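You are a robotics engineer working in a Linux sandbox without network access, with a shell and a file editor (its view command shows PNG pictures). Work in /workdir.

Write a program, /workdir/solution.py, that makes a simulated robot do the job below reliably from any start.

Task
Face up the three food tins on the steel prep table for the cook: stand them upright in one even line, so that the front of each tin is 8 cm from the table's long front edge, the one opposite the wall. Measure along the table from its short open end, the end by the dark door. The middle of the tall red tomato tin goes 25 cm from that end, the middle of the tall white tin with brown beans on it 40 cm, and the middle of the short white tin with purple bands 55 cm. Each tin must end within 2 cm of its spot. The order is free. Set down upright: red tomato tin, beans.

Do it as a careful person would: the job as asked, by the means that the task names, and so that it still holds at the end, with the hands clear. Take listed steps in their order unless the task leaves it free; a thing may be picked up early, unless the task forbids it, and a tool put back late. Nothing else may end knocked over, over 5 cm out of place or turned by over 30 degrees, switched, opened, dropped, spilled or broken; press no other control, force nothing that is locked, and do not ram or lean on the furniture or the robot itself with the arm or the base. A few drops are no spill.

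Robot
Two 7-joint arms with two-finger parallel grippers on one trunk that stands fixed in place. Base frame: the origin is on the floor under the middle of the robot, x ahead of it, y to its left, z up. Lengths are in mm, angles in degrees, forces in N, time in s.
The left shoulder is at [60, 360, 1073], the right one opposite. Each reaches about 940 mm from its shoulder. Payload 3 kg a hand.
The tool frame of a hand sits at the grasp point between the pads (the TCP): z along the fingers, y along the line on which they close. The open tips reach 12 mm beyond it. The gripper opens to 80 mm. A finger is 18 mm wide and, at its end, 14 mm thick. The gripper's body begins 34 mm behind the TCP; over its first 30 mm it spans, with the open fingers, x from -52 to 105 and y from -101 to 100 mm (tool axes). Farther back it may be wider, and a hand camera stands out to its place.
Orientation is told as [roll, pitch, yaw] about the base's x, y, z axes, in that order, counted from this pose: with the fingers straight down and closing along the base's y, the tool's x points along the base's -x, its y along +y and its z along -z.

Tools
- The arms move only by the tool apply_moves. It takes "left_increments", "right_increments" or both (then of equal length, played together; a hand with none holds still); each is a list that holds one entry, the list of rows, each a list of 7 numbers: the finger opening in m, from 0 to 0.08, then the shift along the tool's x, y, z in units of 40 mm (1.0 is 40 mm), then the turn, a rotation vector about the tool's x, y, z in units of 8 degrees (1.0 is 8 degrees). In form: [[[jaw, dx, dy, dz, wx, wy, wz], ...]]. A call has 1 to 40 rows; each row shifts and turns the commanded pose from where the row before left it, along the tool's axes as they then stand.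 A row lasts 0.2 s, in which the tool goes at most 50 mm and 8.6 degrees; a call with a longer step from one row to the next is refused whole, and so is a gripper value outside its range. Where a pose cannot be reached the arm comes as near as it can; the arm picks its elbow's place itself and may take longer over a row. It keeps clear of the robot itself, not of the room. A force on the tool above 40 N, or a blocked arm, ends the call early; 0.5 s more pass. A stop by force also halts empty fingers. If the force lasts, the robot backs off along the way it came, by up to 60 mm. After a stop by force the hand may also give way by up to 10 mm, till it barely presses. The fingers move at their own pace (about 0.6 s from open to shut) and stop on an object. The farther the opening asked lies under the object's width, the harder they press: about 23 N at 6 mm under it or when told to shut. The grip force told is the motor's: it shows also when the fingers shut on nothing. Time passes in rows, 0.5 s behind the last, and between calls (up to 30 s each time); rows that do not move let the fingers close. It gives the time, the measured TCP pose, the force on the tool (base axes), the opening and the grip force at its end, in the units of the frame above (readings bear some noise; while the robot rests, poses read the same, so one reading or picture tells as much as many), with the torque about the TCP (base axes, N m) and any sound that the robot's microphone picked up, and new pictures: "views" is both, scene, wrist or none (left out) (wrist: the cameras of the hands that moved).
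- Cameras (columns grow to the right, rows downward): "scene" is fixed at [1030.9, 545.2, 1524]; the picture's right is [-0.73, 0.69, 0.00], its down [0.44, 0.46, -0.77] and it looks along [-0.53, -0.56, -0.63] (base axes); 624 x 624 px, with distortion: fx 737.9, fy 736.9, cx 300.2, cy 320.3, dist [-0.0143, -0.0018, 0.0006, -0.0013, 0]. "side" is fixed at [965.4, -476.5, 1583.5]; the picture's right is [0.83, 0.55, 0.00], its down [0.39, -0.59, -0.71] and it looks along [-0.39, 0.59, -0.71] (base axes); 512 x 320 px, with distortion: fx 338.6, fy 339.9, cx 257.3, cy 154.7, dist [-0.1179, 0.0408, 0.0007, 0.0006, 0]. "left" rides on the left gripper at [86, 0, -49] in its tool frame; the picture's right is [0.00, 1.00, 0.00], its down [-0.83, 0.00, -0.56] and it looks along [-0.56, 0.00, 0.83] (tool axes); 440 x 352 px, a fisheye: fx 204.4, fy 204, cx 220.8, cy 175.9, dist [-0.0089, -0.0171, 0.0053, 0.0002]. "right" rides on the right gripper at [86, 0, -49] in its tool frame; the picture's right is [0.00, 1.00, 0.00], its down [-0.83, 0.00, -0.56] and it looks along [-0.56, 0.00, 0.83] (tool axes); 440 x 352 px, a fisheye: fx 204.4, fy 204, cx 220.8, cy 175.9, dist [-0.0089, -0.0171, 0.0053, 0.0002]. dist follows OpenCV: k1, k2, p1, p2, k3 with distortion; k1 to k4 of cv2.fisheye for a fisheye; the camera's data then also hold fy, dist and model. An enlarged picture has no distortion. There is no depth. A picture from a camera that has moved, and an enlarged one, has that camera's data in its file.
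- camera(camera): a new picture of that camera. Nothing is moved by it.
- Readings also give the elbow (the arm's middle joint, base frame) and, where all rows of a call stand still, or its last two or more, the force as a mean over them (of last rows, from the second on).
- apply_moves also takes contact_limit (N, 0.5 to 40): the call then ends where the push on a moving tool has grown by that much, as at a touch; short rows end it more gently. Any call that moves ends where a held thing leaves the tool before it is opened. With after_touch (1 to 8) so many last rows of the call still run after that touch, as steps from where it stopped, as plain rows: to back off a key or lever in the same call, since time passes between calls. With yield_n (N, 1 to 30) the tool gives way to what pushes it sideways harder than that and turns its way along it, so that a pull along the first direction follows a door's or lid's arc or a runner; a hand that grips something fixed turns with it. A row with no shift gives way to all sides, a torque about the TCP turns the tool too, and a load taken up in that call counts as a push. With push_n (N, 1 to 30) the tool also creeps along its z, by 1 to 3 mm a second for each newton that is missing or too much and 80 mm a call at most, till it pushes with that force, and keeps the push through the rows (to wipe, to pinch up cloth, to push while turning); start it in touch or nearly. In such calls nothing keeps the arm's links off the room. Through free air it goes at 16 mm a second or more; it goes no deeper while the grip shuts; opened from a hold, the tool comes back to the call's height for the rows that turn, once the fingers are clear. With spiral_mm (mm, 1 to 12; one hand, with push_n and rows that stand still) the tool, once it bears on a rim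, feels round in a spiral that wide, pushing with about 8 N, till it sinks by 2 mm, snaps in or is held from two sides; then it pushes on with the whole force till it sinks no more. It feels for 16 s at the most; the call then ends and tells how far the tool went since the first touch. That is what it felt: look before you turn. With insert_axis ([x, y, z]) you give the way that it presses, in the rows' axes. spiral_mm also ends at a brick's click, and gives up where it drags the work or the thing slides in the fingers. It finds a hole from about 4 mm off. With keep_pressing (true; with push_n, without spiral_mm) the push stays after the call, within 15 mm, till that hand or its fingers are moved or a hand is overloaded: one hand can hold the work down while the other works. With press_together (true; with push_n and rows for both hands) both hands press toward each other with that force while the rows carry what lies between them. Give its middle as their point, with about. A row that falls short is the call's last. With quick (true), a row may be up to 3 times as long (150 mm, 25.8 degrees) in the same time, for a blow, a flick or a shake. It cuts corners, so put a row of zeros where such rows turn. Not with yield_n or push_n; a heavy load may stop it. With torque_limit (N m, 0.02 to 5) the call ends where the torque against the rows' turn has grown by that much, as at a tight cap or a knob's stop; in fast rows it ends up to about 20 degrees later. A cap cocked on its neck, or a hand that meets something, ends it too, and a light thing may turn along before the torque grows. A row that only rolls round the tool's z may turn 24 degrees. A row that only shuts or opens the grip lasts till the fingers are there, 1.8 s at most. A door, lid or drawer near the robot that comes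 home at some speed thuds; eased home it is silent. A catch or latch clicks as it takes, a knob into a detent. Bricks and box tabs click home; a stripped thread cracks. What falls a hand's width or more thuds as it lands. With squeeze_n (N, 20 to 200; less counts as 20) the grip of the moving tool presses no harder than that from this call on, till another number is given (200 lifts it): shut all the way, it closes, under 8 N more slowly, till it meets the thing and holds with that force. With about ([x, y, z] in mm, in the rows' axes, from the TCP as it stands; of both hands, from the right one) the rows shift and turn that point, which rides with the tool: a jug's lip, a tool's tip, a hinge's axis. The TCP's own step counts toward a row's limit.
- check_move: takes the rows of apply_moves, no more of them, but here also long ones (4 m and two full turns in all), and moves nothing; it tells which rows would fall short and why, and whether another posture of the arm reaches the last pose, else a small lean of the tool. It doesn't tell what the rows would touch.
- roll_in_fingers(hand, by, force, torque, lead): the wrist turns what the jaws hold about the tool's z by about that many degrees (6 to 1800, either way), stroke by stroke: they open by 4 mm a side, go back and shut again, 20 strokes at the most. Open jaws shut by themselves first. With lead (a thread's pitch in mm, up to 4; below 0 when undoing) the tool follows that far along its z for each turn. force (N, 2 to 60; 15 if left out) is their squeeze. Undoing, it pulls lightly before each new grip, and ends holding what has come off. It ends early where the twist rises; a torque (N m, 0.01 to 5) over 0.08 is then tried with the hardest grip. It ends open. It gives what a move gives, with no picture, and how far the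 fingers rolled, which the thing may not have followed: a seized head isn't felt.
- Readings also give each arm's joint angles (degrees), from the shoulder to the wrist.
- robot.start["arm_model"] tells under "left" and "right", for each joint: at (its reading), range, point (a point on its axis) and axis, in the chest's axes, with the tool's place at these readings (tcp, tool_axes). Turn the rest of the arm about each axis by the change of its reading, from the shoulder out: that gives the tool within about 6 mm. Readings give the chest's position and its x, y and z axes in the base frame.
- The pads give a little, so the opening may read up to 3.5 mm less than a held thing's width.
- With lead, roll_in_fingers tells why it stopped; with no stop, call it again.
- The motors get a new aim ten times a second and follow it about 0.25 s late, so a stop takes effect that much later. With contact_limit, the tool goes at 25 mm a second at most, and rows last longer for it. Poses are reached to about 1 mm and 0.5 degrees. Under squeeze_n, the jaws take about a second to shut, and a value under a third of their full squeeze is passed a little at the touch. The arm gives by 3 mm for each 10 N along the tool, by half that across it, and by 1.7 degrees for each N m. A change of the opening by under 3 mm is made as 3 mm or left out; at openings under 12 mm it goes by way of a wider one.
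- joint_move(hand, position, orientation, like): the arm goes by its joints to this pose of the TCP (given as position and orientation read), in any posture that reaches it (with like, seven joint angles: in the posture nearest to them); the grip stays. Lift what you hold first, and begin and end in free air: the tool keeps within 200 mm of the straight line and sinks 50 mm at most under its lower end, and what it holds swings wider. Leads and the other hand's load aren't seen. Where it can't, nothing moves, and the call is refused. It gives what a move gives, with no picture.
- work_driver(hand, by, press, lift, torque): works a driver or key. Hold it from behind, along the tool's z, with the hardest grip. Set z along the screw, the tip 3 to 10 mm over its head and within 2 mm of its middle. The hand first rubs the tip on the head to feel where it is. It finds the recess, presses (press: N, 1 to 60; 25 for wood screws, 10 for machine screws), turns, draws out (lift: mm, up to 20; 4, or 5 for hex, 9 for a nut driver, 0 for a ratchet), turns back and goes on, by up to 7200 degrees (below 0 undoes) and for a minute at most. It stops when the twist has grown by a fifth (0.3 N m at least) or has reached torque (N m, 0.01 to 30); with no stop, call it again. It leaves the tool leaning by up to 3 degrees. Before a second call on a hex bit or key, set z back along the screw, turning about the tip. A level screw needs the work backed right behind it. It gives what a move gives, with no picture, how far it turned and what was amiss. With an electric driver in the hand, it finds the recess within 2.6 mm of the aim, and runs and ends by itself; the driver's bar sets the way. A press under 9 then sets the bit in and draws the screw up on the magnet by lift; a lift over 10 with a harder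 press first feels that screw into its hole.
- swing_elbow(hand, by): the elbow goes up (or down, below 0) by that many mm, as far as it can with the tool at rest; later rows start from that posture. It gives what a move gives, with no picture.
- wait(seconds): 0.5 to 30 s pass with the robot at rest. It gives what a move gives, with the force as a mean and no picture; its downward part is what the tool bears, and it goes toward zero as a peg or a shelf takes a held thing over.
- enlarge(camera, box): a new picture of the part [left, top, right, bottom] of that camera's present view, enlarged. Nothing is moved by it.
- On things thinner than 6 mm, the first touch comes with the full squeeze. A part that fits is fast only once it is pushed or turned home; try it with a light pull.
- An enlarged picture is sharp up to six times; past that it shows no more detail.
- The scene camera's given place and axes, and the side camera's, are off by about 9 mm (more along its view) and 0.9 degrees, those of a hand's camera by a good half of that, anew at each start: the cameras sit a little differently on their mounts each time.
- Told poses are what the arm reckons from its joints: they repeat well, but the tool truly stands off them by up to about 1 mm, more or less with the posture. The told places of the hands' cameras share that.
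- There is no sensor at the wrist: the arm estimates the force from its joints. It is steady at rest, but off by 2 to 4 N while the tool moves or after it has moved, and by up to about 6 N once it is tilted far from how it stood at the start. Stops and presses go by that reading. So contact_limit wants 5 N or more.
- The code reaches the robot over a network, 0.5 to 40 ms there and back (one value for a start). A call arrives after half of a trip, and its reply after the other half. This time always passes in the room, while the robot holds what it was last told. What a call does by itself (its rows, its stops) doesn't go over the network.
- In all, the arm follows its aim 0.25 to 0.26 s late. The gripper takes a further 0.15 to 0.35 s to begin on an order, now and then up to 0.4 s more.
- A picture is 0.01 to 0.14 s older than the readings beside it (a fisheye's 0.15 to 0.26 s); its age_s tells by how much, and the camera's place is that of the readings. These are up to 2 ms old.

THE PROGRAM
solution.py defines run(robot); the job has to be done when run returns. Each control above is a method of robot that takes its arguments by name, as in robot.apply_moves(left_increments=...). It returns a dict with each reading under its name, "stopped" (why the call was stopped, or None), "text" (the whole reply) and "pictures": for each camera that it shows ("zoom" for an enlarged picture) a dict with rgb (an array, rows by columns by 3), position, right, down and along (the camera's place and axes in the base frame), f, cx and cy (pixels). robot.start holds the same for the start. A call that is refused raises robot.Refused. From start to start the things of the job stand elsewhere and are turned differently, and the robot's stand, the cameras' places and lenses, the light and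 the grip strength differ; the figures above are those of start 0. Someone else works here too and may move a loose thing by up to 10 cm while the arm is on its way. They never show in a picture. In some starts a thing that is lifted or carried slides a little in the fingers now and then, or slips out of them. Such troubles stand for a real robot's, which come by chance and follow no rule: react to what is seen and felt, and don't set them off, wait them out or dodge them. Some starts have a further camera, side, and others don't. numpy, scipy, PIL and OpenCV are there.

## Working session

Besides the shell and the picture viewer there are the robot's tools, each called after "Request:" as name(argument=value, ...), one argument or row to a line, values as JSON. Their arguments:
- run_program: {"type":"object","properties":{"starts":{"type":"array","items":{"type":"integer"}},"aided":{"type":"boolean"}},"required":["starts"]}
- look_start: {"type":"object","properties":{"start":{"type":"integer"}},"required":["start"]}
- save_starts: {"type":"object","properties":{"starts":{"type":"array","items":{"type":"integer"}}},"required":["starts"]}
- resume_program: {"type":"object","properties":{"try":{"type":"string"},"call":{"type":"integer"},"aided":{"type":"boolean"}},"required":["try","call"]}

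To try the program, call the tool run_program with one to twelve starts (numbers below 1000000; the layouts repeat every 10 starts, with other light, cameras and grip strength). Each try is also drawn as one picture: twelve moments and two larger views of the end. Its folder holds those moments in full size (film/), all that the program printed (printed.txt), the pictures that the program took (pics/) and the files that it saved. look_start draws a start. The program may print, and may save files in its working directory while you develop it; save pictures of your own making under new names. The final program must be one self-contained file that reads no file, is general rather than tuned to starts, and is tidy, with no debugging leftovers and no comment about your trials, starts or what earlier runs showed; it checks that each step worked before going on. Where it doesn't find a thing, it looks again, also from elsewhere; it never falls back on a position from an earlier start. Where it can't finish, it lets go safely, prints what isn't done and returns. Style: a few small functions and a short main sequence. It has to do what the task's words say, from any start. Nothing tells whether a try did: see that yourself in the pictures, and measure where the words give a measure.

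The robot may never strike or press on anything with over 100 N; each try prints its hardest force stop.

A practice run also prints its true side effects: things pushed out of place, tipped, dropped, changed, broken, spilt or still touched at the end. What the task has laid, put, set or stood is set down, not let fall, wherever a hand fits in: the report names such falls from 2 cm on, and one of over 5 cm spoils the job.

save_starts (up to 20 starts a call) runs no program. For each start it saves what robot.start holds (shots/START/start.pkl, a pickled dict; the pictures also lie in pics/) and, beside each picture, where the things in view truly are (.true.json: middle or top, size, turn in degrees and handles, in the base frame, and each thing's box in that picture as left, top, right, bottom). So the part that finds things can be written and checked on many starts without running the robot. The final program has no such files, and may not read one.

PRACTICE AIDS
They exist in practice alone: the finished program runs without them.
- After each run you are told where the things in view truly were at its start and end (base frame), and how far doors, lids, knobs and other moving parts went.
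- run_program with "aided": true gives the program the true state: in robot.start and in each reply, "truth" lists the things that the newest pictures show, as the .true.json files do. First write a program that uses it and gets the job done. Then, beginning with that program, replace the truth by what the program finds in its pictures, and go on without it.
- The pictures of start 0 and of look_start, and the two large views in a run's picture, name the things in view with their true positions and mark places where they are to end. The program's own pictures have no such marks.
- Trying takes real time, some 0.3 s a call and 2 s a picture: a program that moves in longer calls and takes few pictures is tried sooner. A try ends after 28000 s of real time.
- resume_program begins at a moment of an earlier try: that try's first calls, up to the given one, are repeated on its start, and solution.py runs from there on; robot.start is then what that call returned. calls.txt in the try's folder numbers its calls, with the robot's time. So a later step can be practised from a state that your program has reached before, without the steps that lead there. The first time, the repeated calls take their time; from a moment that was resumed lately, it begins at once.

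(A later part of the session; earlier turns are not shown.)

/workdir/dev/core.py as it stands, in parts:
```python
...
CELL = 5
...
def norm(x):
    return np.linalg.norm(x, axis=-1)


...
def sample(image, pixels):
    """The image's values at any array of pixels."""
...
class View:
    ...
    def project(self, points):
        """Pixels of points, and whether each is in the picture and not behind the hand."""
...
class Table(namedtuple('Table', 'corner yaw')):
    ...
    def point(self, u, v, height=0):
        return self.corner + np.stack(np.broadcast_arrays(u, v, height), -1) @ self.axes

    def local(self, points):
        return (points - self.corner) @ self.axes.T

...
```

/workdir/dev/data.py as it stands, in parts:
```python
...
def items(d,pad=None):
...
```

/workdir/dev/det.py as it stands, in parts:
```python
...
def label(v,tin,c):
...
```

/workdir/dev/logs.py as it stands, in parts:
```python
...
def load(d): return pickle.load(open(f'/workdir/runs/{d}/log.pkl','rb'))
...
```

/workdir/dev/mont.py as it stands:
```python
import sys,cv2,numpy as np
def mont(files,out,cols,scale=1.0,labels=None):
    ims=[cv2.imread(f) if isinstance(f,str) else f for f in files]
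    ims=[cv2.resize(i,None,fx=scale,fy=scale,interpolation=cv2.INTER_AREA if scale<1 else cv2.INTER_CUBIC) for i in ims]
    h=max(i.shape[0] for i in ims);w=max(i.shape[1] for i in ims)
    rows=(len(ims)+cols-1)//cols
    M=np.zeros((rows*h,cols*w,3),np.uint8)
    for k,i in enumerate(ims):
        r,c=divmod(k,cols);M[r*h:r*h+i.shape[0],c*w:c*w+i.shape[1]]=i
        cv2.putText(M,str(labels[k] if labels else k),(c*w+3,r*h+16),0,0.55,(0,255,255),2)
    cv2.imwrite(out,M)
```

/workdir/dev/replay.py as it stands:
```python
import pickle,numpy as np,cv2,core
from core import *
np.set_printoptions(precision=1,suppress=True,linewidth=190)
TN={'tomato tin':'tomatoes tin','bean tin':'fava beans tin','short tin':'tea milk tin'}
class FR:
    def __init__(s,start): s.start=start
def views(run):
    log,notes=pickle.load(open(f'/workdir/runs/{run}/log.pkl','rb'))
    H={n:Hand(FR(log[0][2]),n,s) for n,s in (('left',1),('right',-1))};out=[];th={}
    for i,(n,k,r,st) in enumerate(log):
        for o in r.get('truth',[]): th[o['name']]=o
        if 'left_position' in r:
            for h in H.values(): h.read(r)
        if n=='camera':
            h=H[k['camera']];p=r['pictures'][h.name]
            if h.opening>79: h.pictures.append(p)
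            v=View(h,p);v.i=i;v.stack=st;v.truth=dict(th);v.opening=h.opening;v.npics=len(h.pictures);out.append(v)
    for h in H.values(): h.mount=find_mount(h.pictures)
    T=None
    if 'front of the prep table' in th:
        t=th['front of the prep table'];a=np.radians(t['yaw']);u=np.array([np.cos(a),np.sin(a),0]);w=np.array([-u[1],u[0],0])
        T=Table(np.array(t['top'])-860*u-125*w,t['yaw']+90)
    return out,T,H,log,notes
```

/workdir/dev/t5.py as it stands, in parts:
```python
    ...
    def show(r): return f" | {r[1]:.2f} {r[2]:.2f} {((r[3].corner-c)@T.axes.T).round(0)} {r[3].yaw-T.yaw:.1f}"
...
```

```bash
cd /workdir/dev; cat > t14.py <<'E'
from replay import *
from mont import mont
V,T,H,log,notes=views('006_start25')
for n in notes[:5]: print(n['n'],n['tin'],{k:T.local(p)[:2].round() for k,p in n['places'].items()},n['plan'][1:3],np.round(n['plan'][4:6]))
ims=[];lab=[]
for v in V:
    if 72<v.i<112:
        print(v.i,v.stack[-3:],T.local(v.position),[T.local(np.array(v.truth[n]['centre']))[:2] for n in TN.values()]);ims.append(v.picture['rgb'][...,::-1].copy());lab.append(v.i)
mont(ims[:12],'m.png',4,.8,lab)
E
python t14.py
```

```text
34 tomato tin {'tomato tin': array([673., 161.]), 'bean tin': array([358., 239.]), 'short tin': array([782., 140.])} ('left', 20) [-40. -10.]
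64 tomato tin {'tomato tin': array([338., 135.]), 'bean tin': array([358., 239.]), 'short tin': array([782., 140.])} ('left', 0) [-17. -10.]
82 tomato tin {'tomato tin': array([338., 136.]), 'bean tin': array([339., 138.]), 'short tin': array([782., 140.])} ('left', 10) [-17. -47.]
115 bean tin {'tomato tin': array([254., 124.]), 'bean tin': array([339., 138.]), 'short tin': array([782., 140.])} ('left', 10) [65.  7.]
152 bean tin {'tomato tin': array([254., 127.]), 'bean tin': array([376., 322.]), 'short tin': array([782., 138.])} ('left', 20) [-16.  -1.]
76 ['move_tin', 'carry', 'look'] [338.  135.9 106.4] [array([338., 135.]), array([357., 234.]), array([780., 137.])]
81 ['run', 'move_tin', 'look'] [337.7 136.  142.5] [array([338., 136.]), array([357., 234.]), array([780., 137.])]
86 ['move_tin', 'line_up', 'look'] [338.  136.8 143.9] [array([338., 136.]), array([357., 234.]), array([780., 137.])]
89 ['move_tin', 'line_up', 'look'] [338.4 135.1 143. ] [array([338., 136.]), array([357., 234.]), array([780., 137.])]
94 ['move_tin', 'carry', 'look'] [338.8 135.5 111.8] [array([339., 135.]), array([357., 234.]), array([780., 137.])]
97 ['move_tin', 'carry', 'look'] [337.4 197.9 111.8] [array([338., 198.]), array([364., 268.]), array([780., 137.])]
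100 ['move_tin', 'carry', 'look'] [338.2 260.8 112. ] [array([339., 261.]), array([378., 323.]), array([780., 137.])]
103 ['move_tin', 'carry', 'look'] [253.7 260.  113. ] [array([254., 260.]), array([378., 323.]), array([780., 137.])]
106 ['move_tin', 'carry', 'look'] [252.  191.4 110.8] [array([252., 191.]), array([378., 323.]), array([780., 137.])]
109 ['move_tin', 'carry', 'look'] [253.7 122.6 112.4] [array([254., 122.]), array([378., 323.]), array([780., 137.])]
```

View /workdir/dev/m.png

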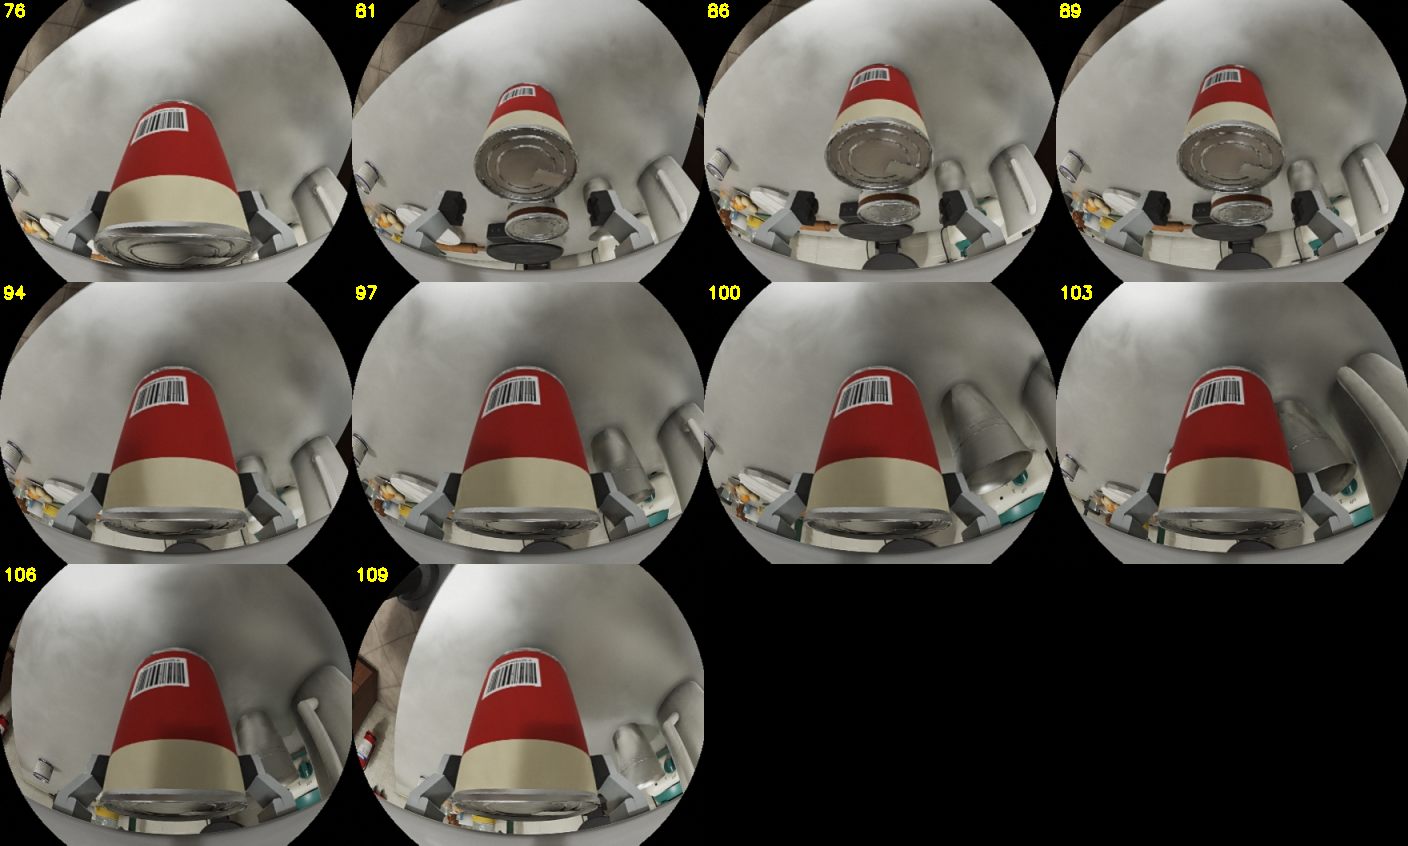

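```bash
cd /workdir/dev; cat > mkcache.py <<'E'
from replay import *
out={}
for s in range(20,30):
    V,T,H,log,notes=views(f'006_start{s}')
    S=[v for v in V if 'survey' in v.stack and 'view_from' in v.stack][:7]
    for h in H.values(): h.pictures=[];h.robot=None
    out[s]=(S,T)
pickle.dump(out,open('surveys.pkl','wb'))
E
python mkcache.py; cat > t15.py <<'E'
from replay import *
from mont import mont
import sys,time
SV=pickle.load(open('surveys.pkl','rb'))
def clutter(views,table,thr,grow):
    u, v, height = np.ogrid[0:1200:CELL, 0:450:CELL, 20:200:CELL]
    points = table.point(u, v, height)
    count, solid = 0, True
    for view in views:
        pixels, seen = view.project(points)
        e=ndimage.maximum_filter(view.edges[...,2],grow)
        count = count + seen
        solid = solid & (~seen | (sample(e, pixels) > thr))
    return (height * (solid & (count >= 3))).max(2)
def draw(h,T,th):
    im=cv2.applyColorMap((h*1.27).astype(np.uint8),cv2.COLORMAP_JET);im[h==0]=255
    im=cv2.resize(im.transpose(1,0,2)[::-1],None,fx=2.4,fy=2.4,interpolation=cv2.INTER_NEAREST).copy()
    for n,r in (('tomatoes tin',37),('fava beans tin',37),('tea milk tin',31),('steel tumbler',37),('yoghurt jug',57),('roti maker switch',20)):
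        if n in th:
            p=T.local(np.array(th[n]['centre']));cv2.circle(im,(int(p[0]*.48),int((450-p[1])*.48)),int(r*.48),(0,0,0),1)
    return im
if __name__=='__main__':
  ims=[];lab=[]
  for s in (20,21,23,25,26,28):
    S,T=SV[s]
    for thr,grow in ((.5,1),(.3,1),(.5,3)):
        t=time.time();h=clutter(S,T,thr,grow);ims.append(draw(h,T,S[-1].truth));lab.append(f'{s} {thr} {grow}')
  print(time.time()-t)
  mont(ims,'m.png',3,1,lab)
E
python t15.py
```

```text
0.5440092086791992
```

View /workdir/dev/m.png

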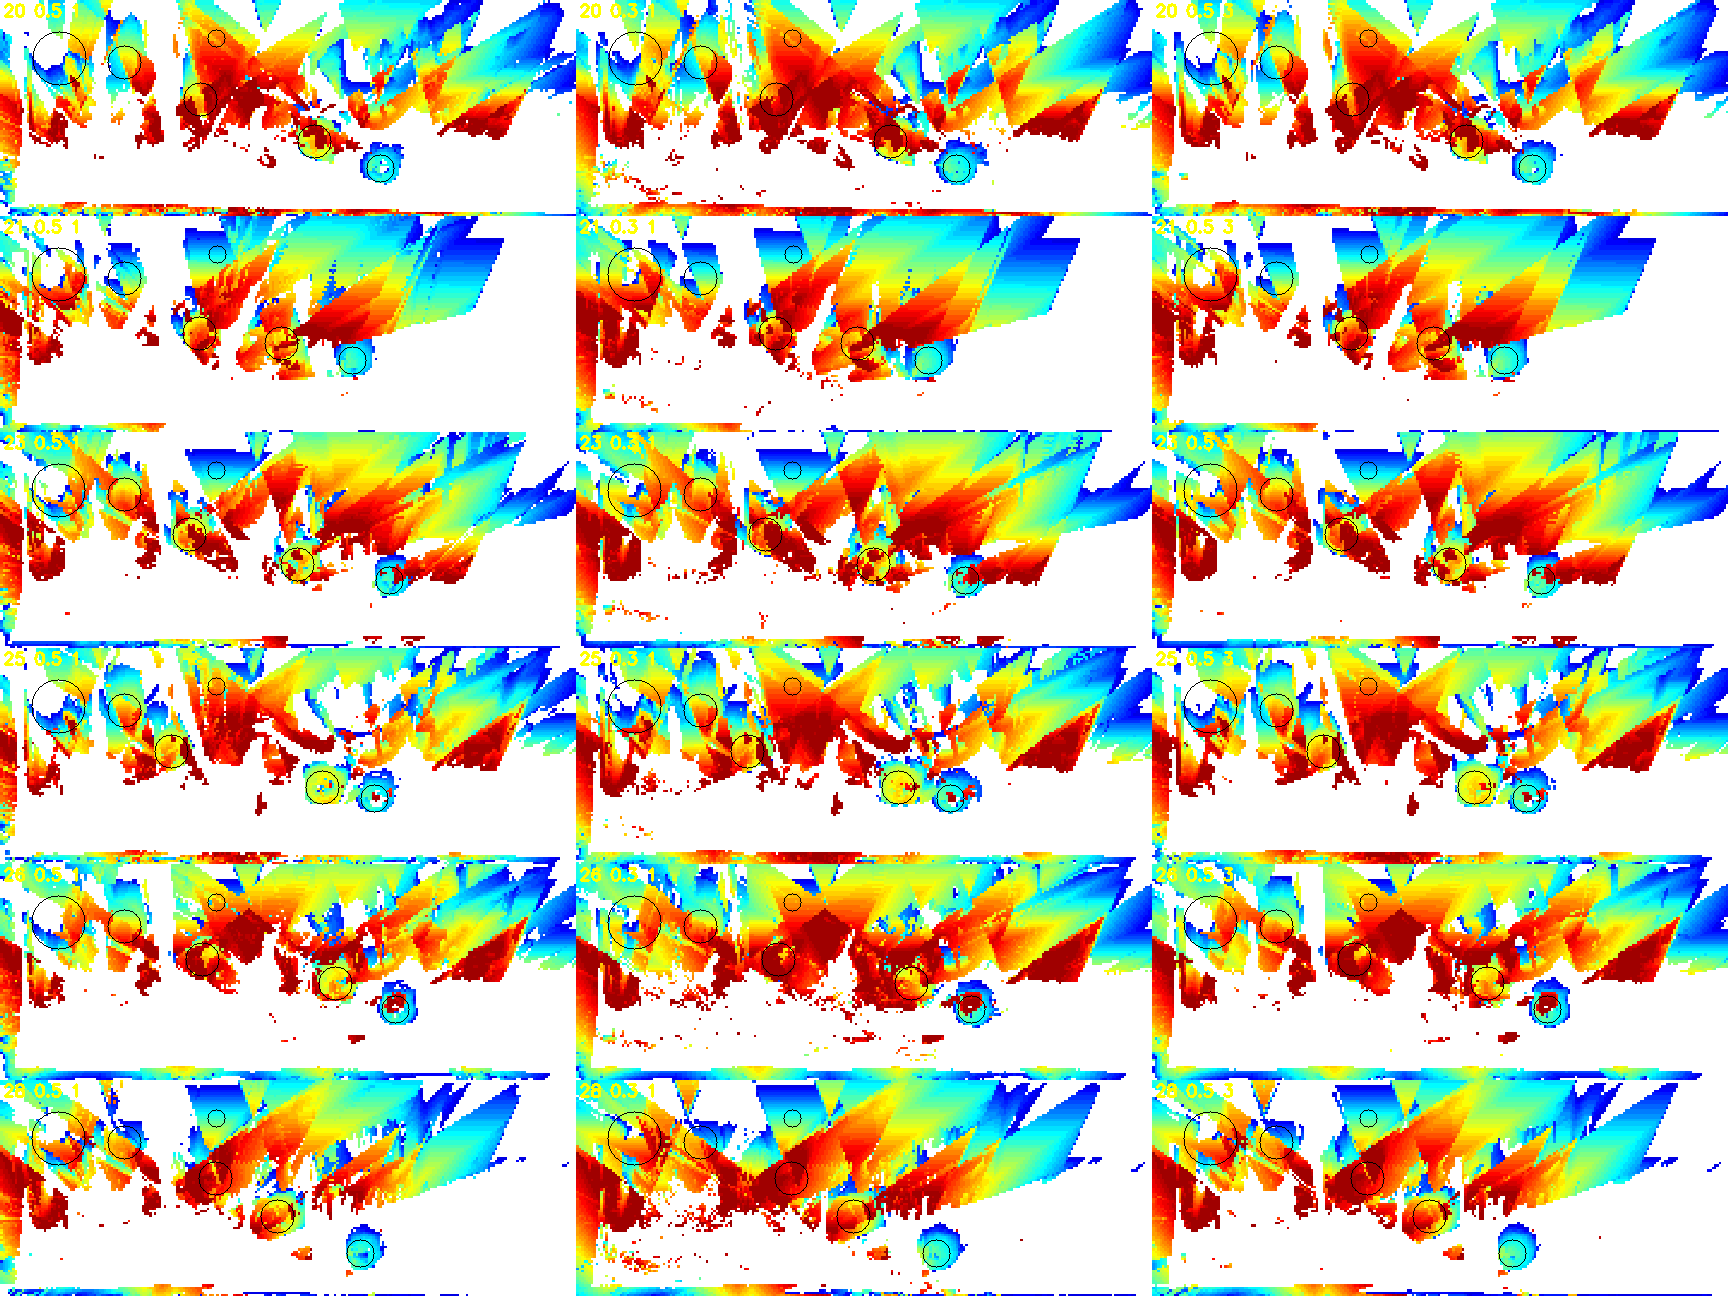

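```bash
cd /workdir/dev; cat > t16.py <<'E'
from t15 import *
def sweep(views,table,sig=.8,eps=.02,win=2.0,hs=np.arange(0,200,5)):
    u, v, height = np.ogrid[0:1200:CELL, 0:450:CELL, 0:200:5]
    points = table.point(u, v, height)
    tot=0;sq=0;W=0;W2=0
    for view in views:
        pixels, seen = view.project(points)
        g=sample(cv2.GaussianBlur(view.colours.mean(2),(0,0),1.0),pixels)
        g=ndimage.gaussian_filter(g,(sig,sig,0));gu,gv=np.gradient(g,axis=(0,1));z=gu+1j*gv
        w=ndimage.minimum_filter(seen,(3,3,1))*(norm((points-view.eye)[...,:2])<400)
        z=w*z/np.sqrt(abs(z)**2+eps**2)
        tot=tot+z;sq=sq+abs(z)**2;W=W+w
    c=(abs(tot)**2-sq)/np.maximum(W*(W-1),6)
    return ndimage.gaussian_filter(c,(win,win,0)),height
if __name__=='__main__':
  ims=[];lab=[]
  for s in (20,21,23,25,26,28):
    S,T=SV[s];t=time.time();c,height=sweep(S,T)
    for thr in (.2,.3,.4):
        h=np.where(c.max(2)>thr,5*c.argmax(2),0);ims.append(draw(h,T,S[-1].truth));lab.append(f'{s} {thr}')
  print(time.time()-t)
  mont(ims,'m.png',3,1,lab)
E
python t16.py
```

```text
0.9933159351348877
```

View /workdir/dev/m.png

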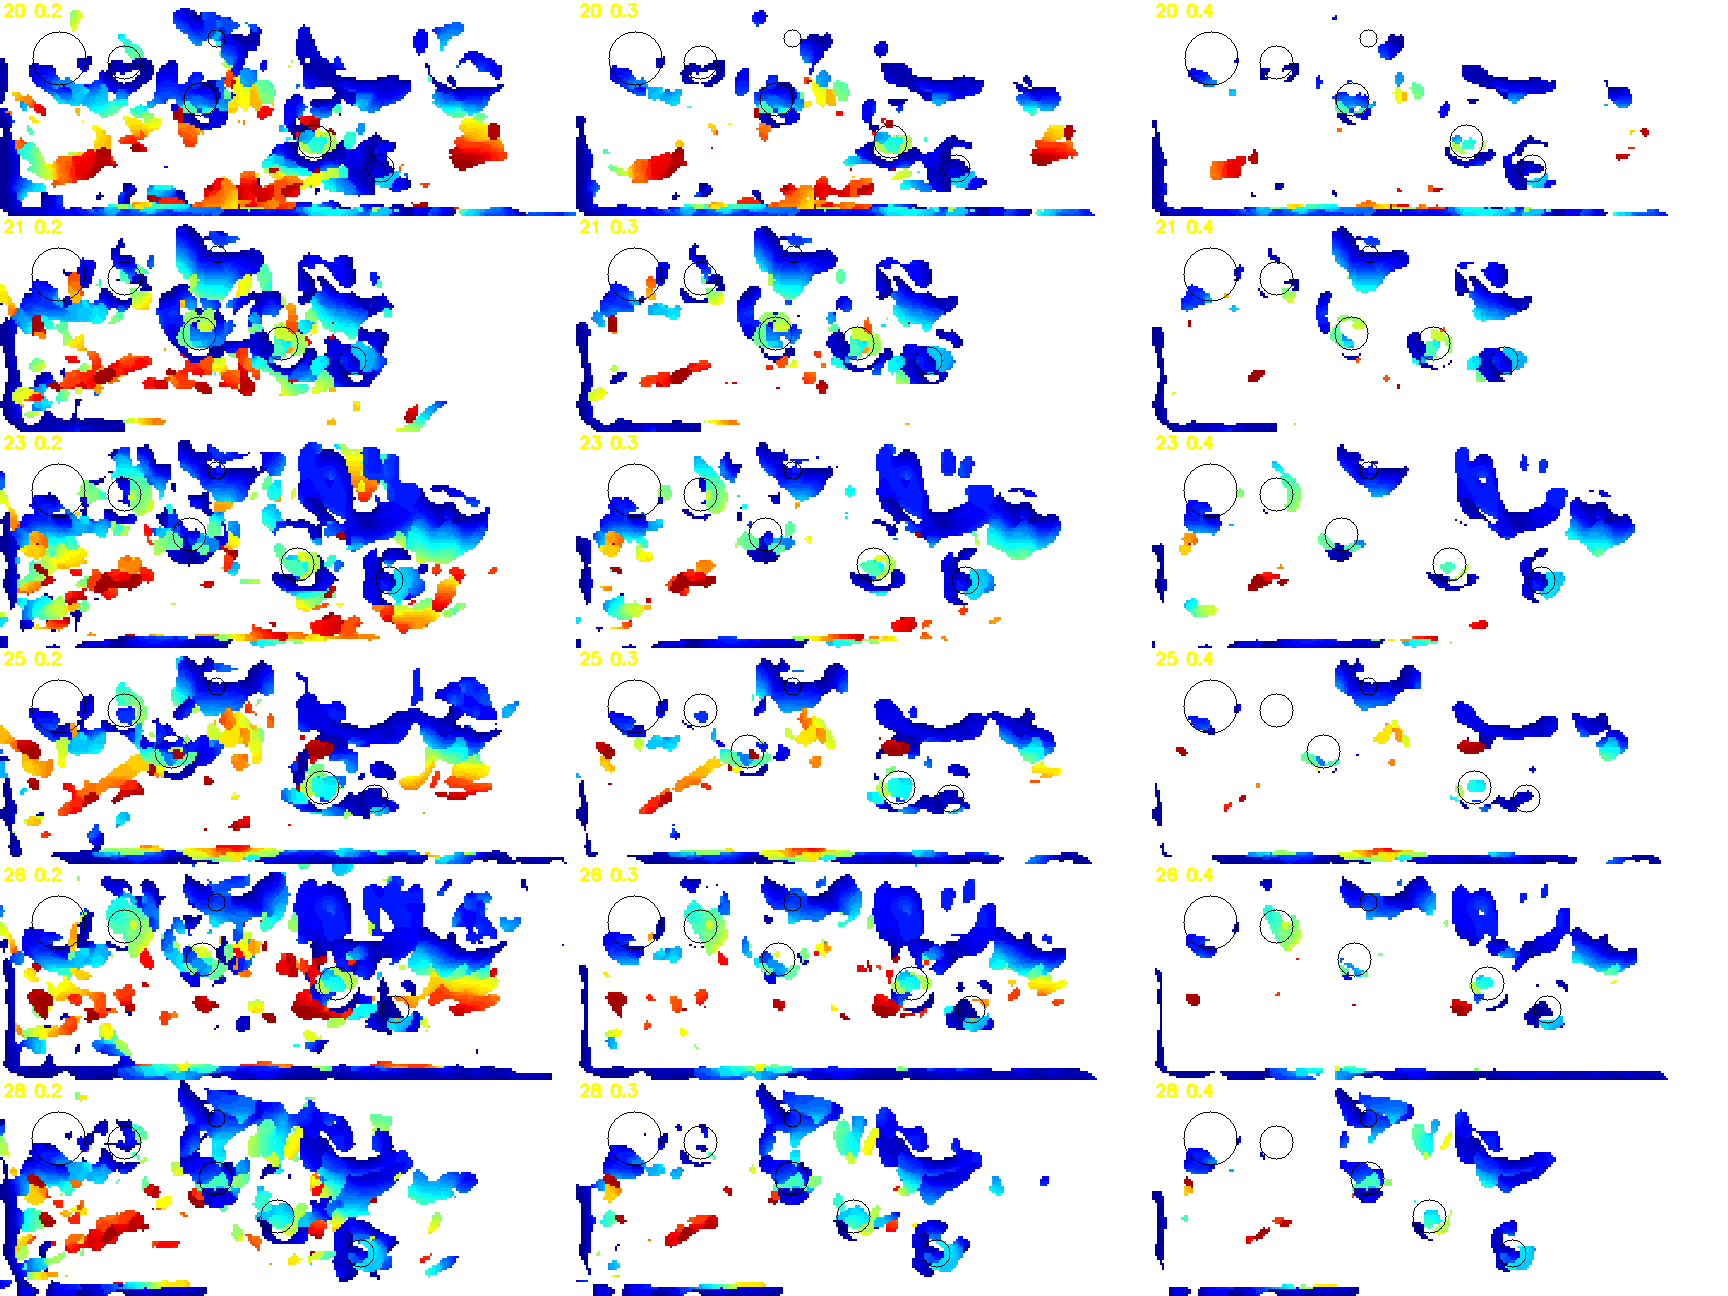

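```bash
cd /workdir/dev; cat > t17.py <<'E'
from t15 import *
def free_map(views,table,thr=.3,gap=7,show=None):
    points=table.point(*np.ogrid[0:1200:CELL,0:450:CELL]);free=False
    for view in views:
        pixels,seen=view.project(points)
        plain=(view.edges[...,2]<thr).astype(np.uint8)
        plain=cv2.erode(plain,cv2.getStructuringElement(cv2.MORPH_ELLIPSE,(gap,gap)))
        plain=(sample(plain,pixels)>0)&seen
        parts,_=ndimage.label(plain)
        sizes=np.bincount(parts[:,:20].ravel());sizes[0]=0
        free=free|(parts==sizes.argmax())
        if show is not None: show.append((view.edges[...,2]*255).astype(np.uint8)[...,None].repeat(3,2))
    return ndimage.binary_dilation(free,iterations=2)
if __name__=='__main__':
  ims=[];lab=[]
  for s in (20,21,23,25,26,28):
    S,T=SV[s];t=time.time()
    for thr,gap in ((.3,5),(.4,7),(.5,9)):
        h=~free_map(S,T,thr,gap)*100;ims.append(draw(h,T,S[-1].truth));lab.append(f'{s} {thr} {gap}')
  print(time.time()-t)
  mont(ims,'m.png',3,1,lab)
  sh=[]
  for s in (20,26,28): q=[];free_map(*SV[s],show=q);sh+=q[:3]+[q[5]]
  mont(sh,'m2.png',4,.9)
E
python t17.py
```

```text
0.06938648223876953
```

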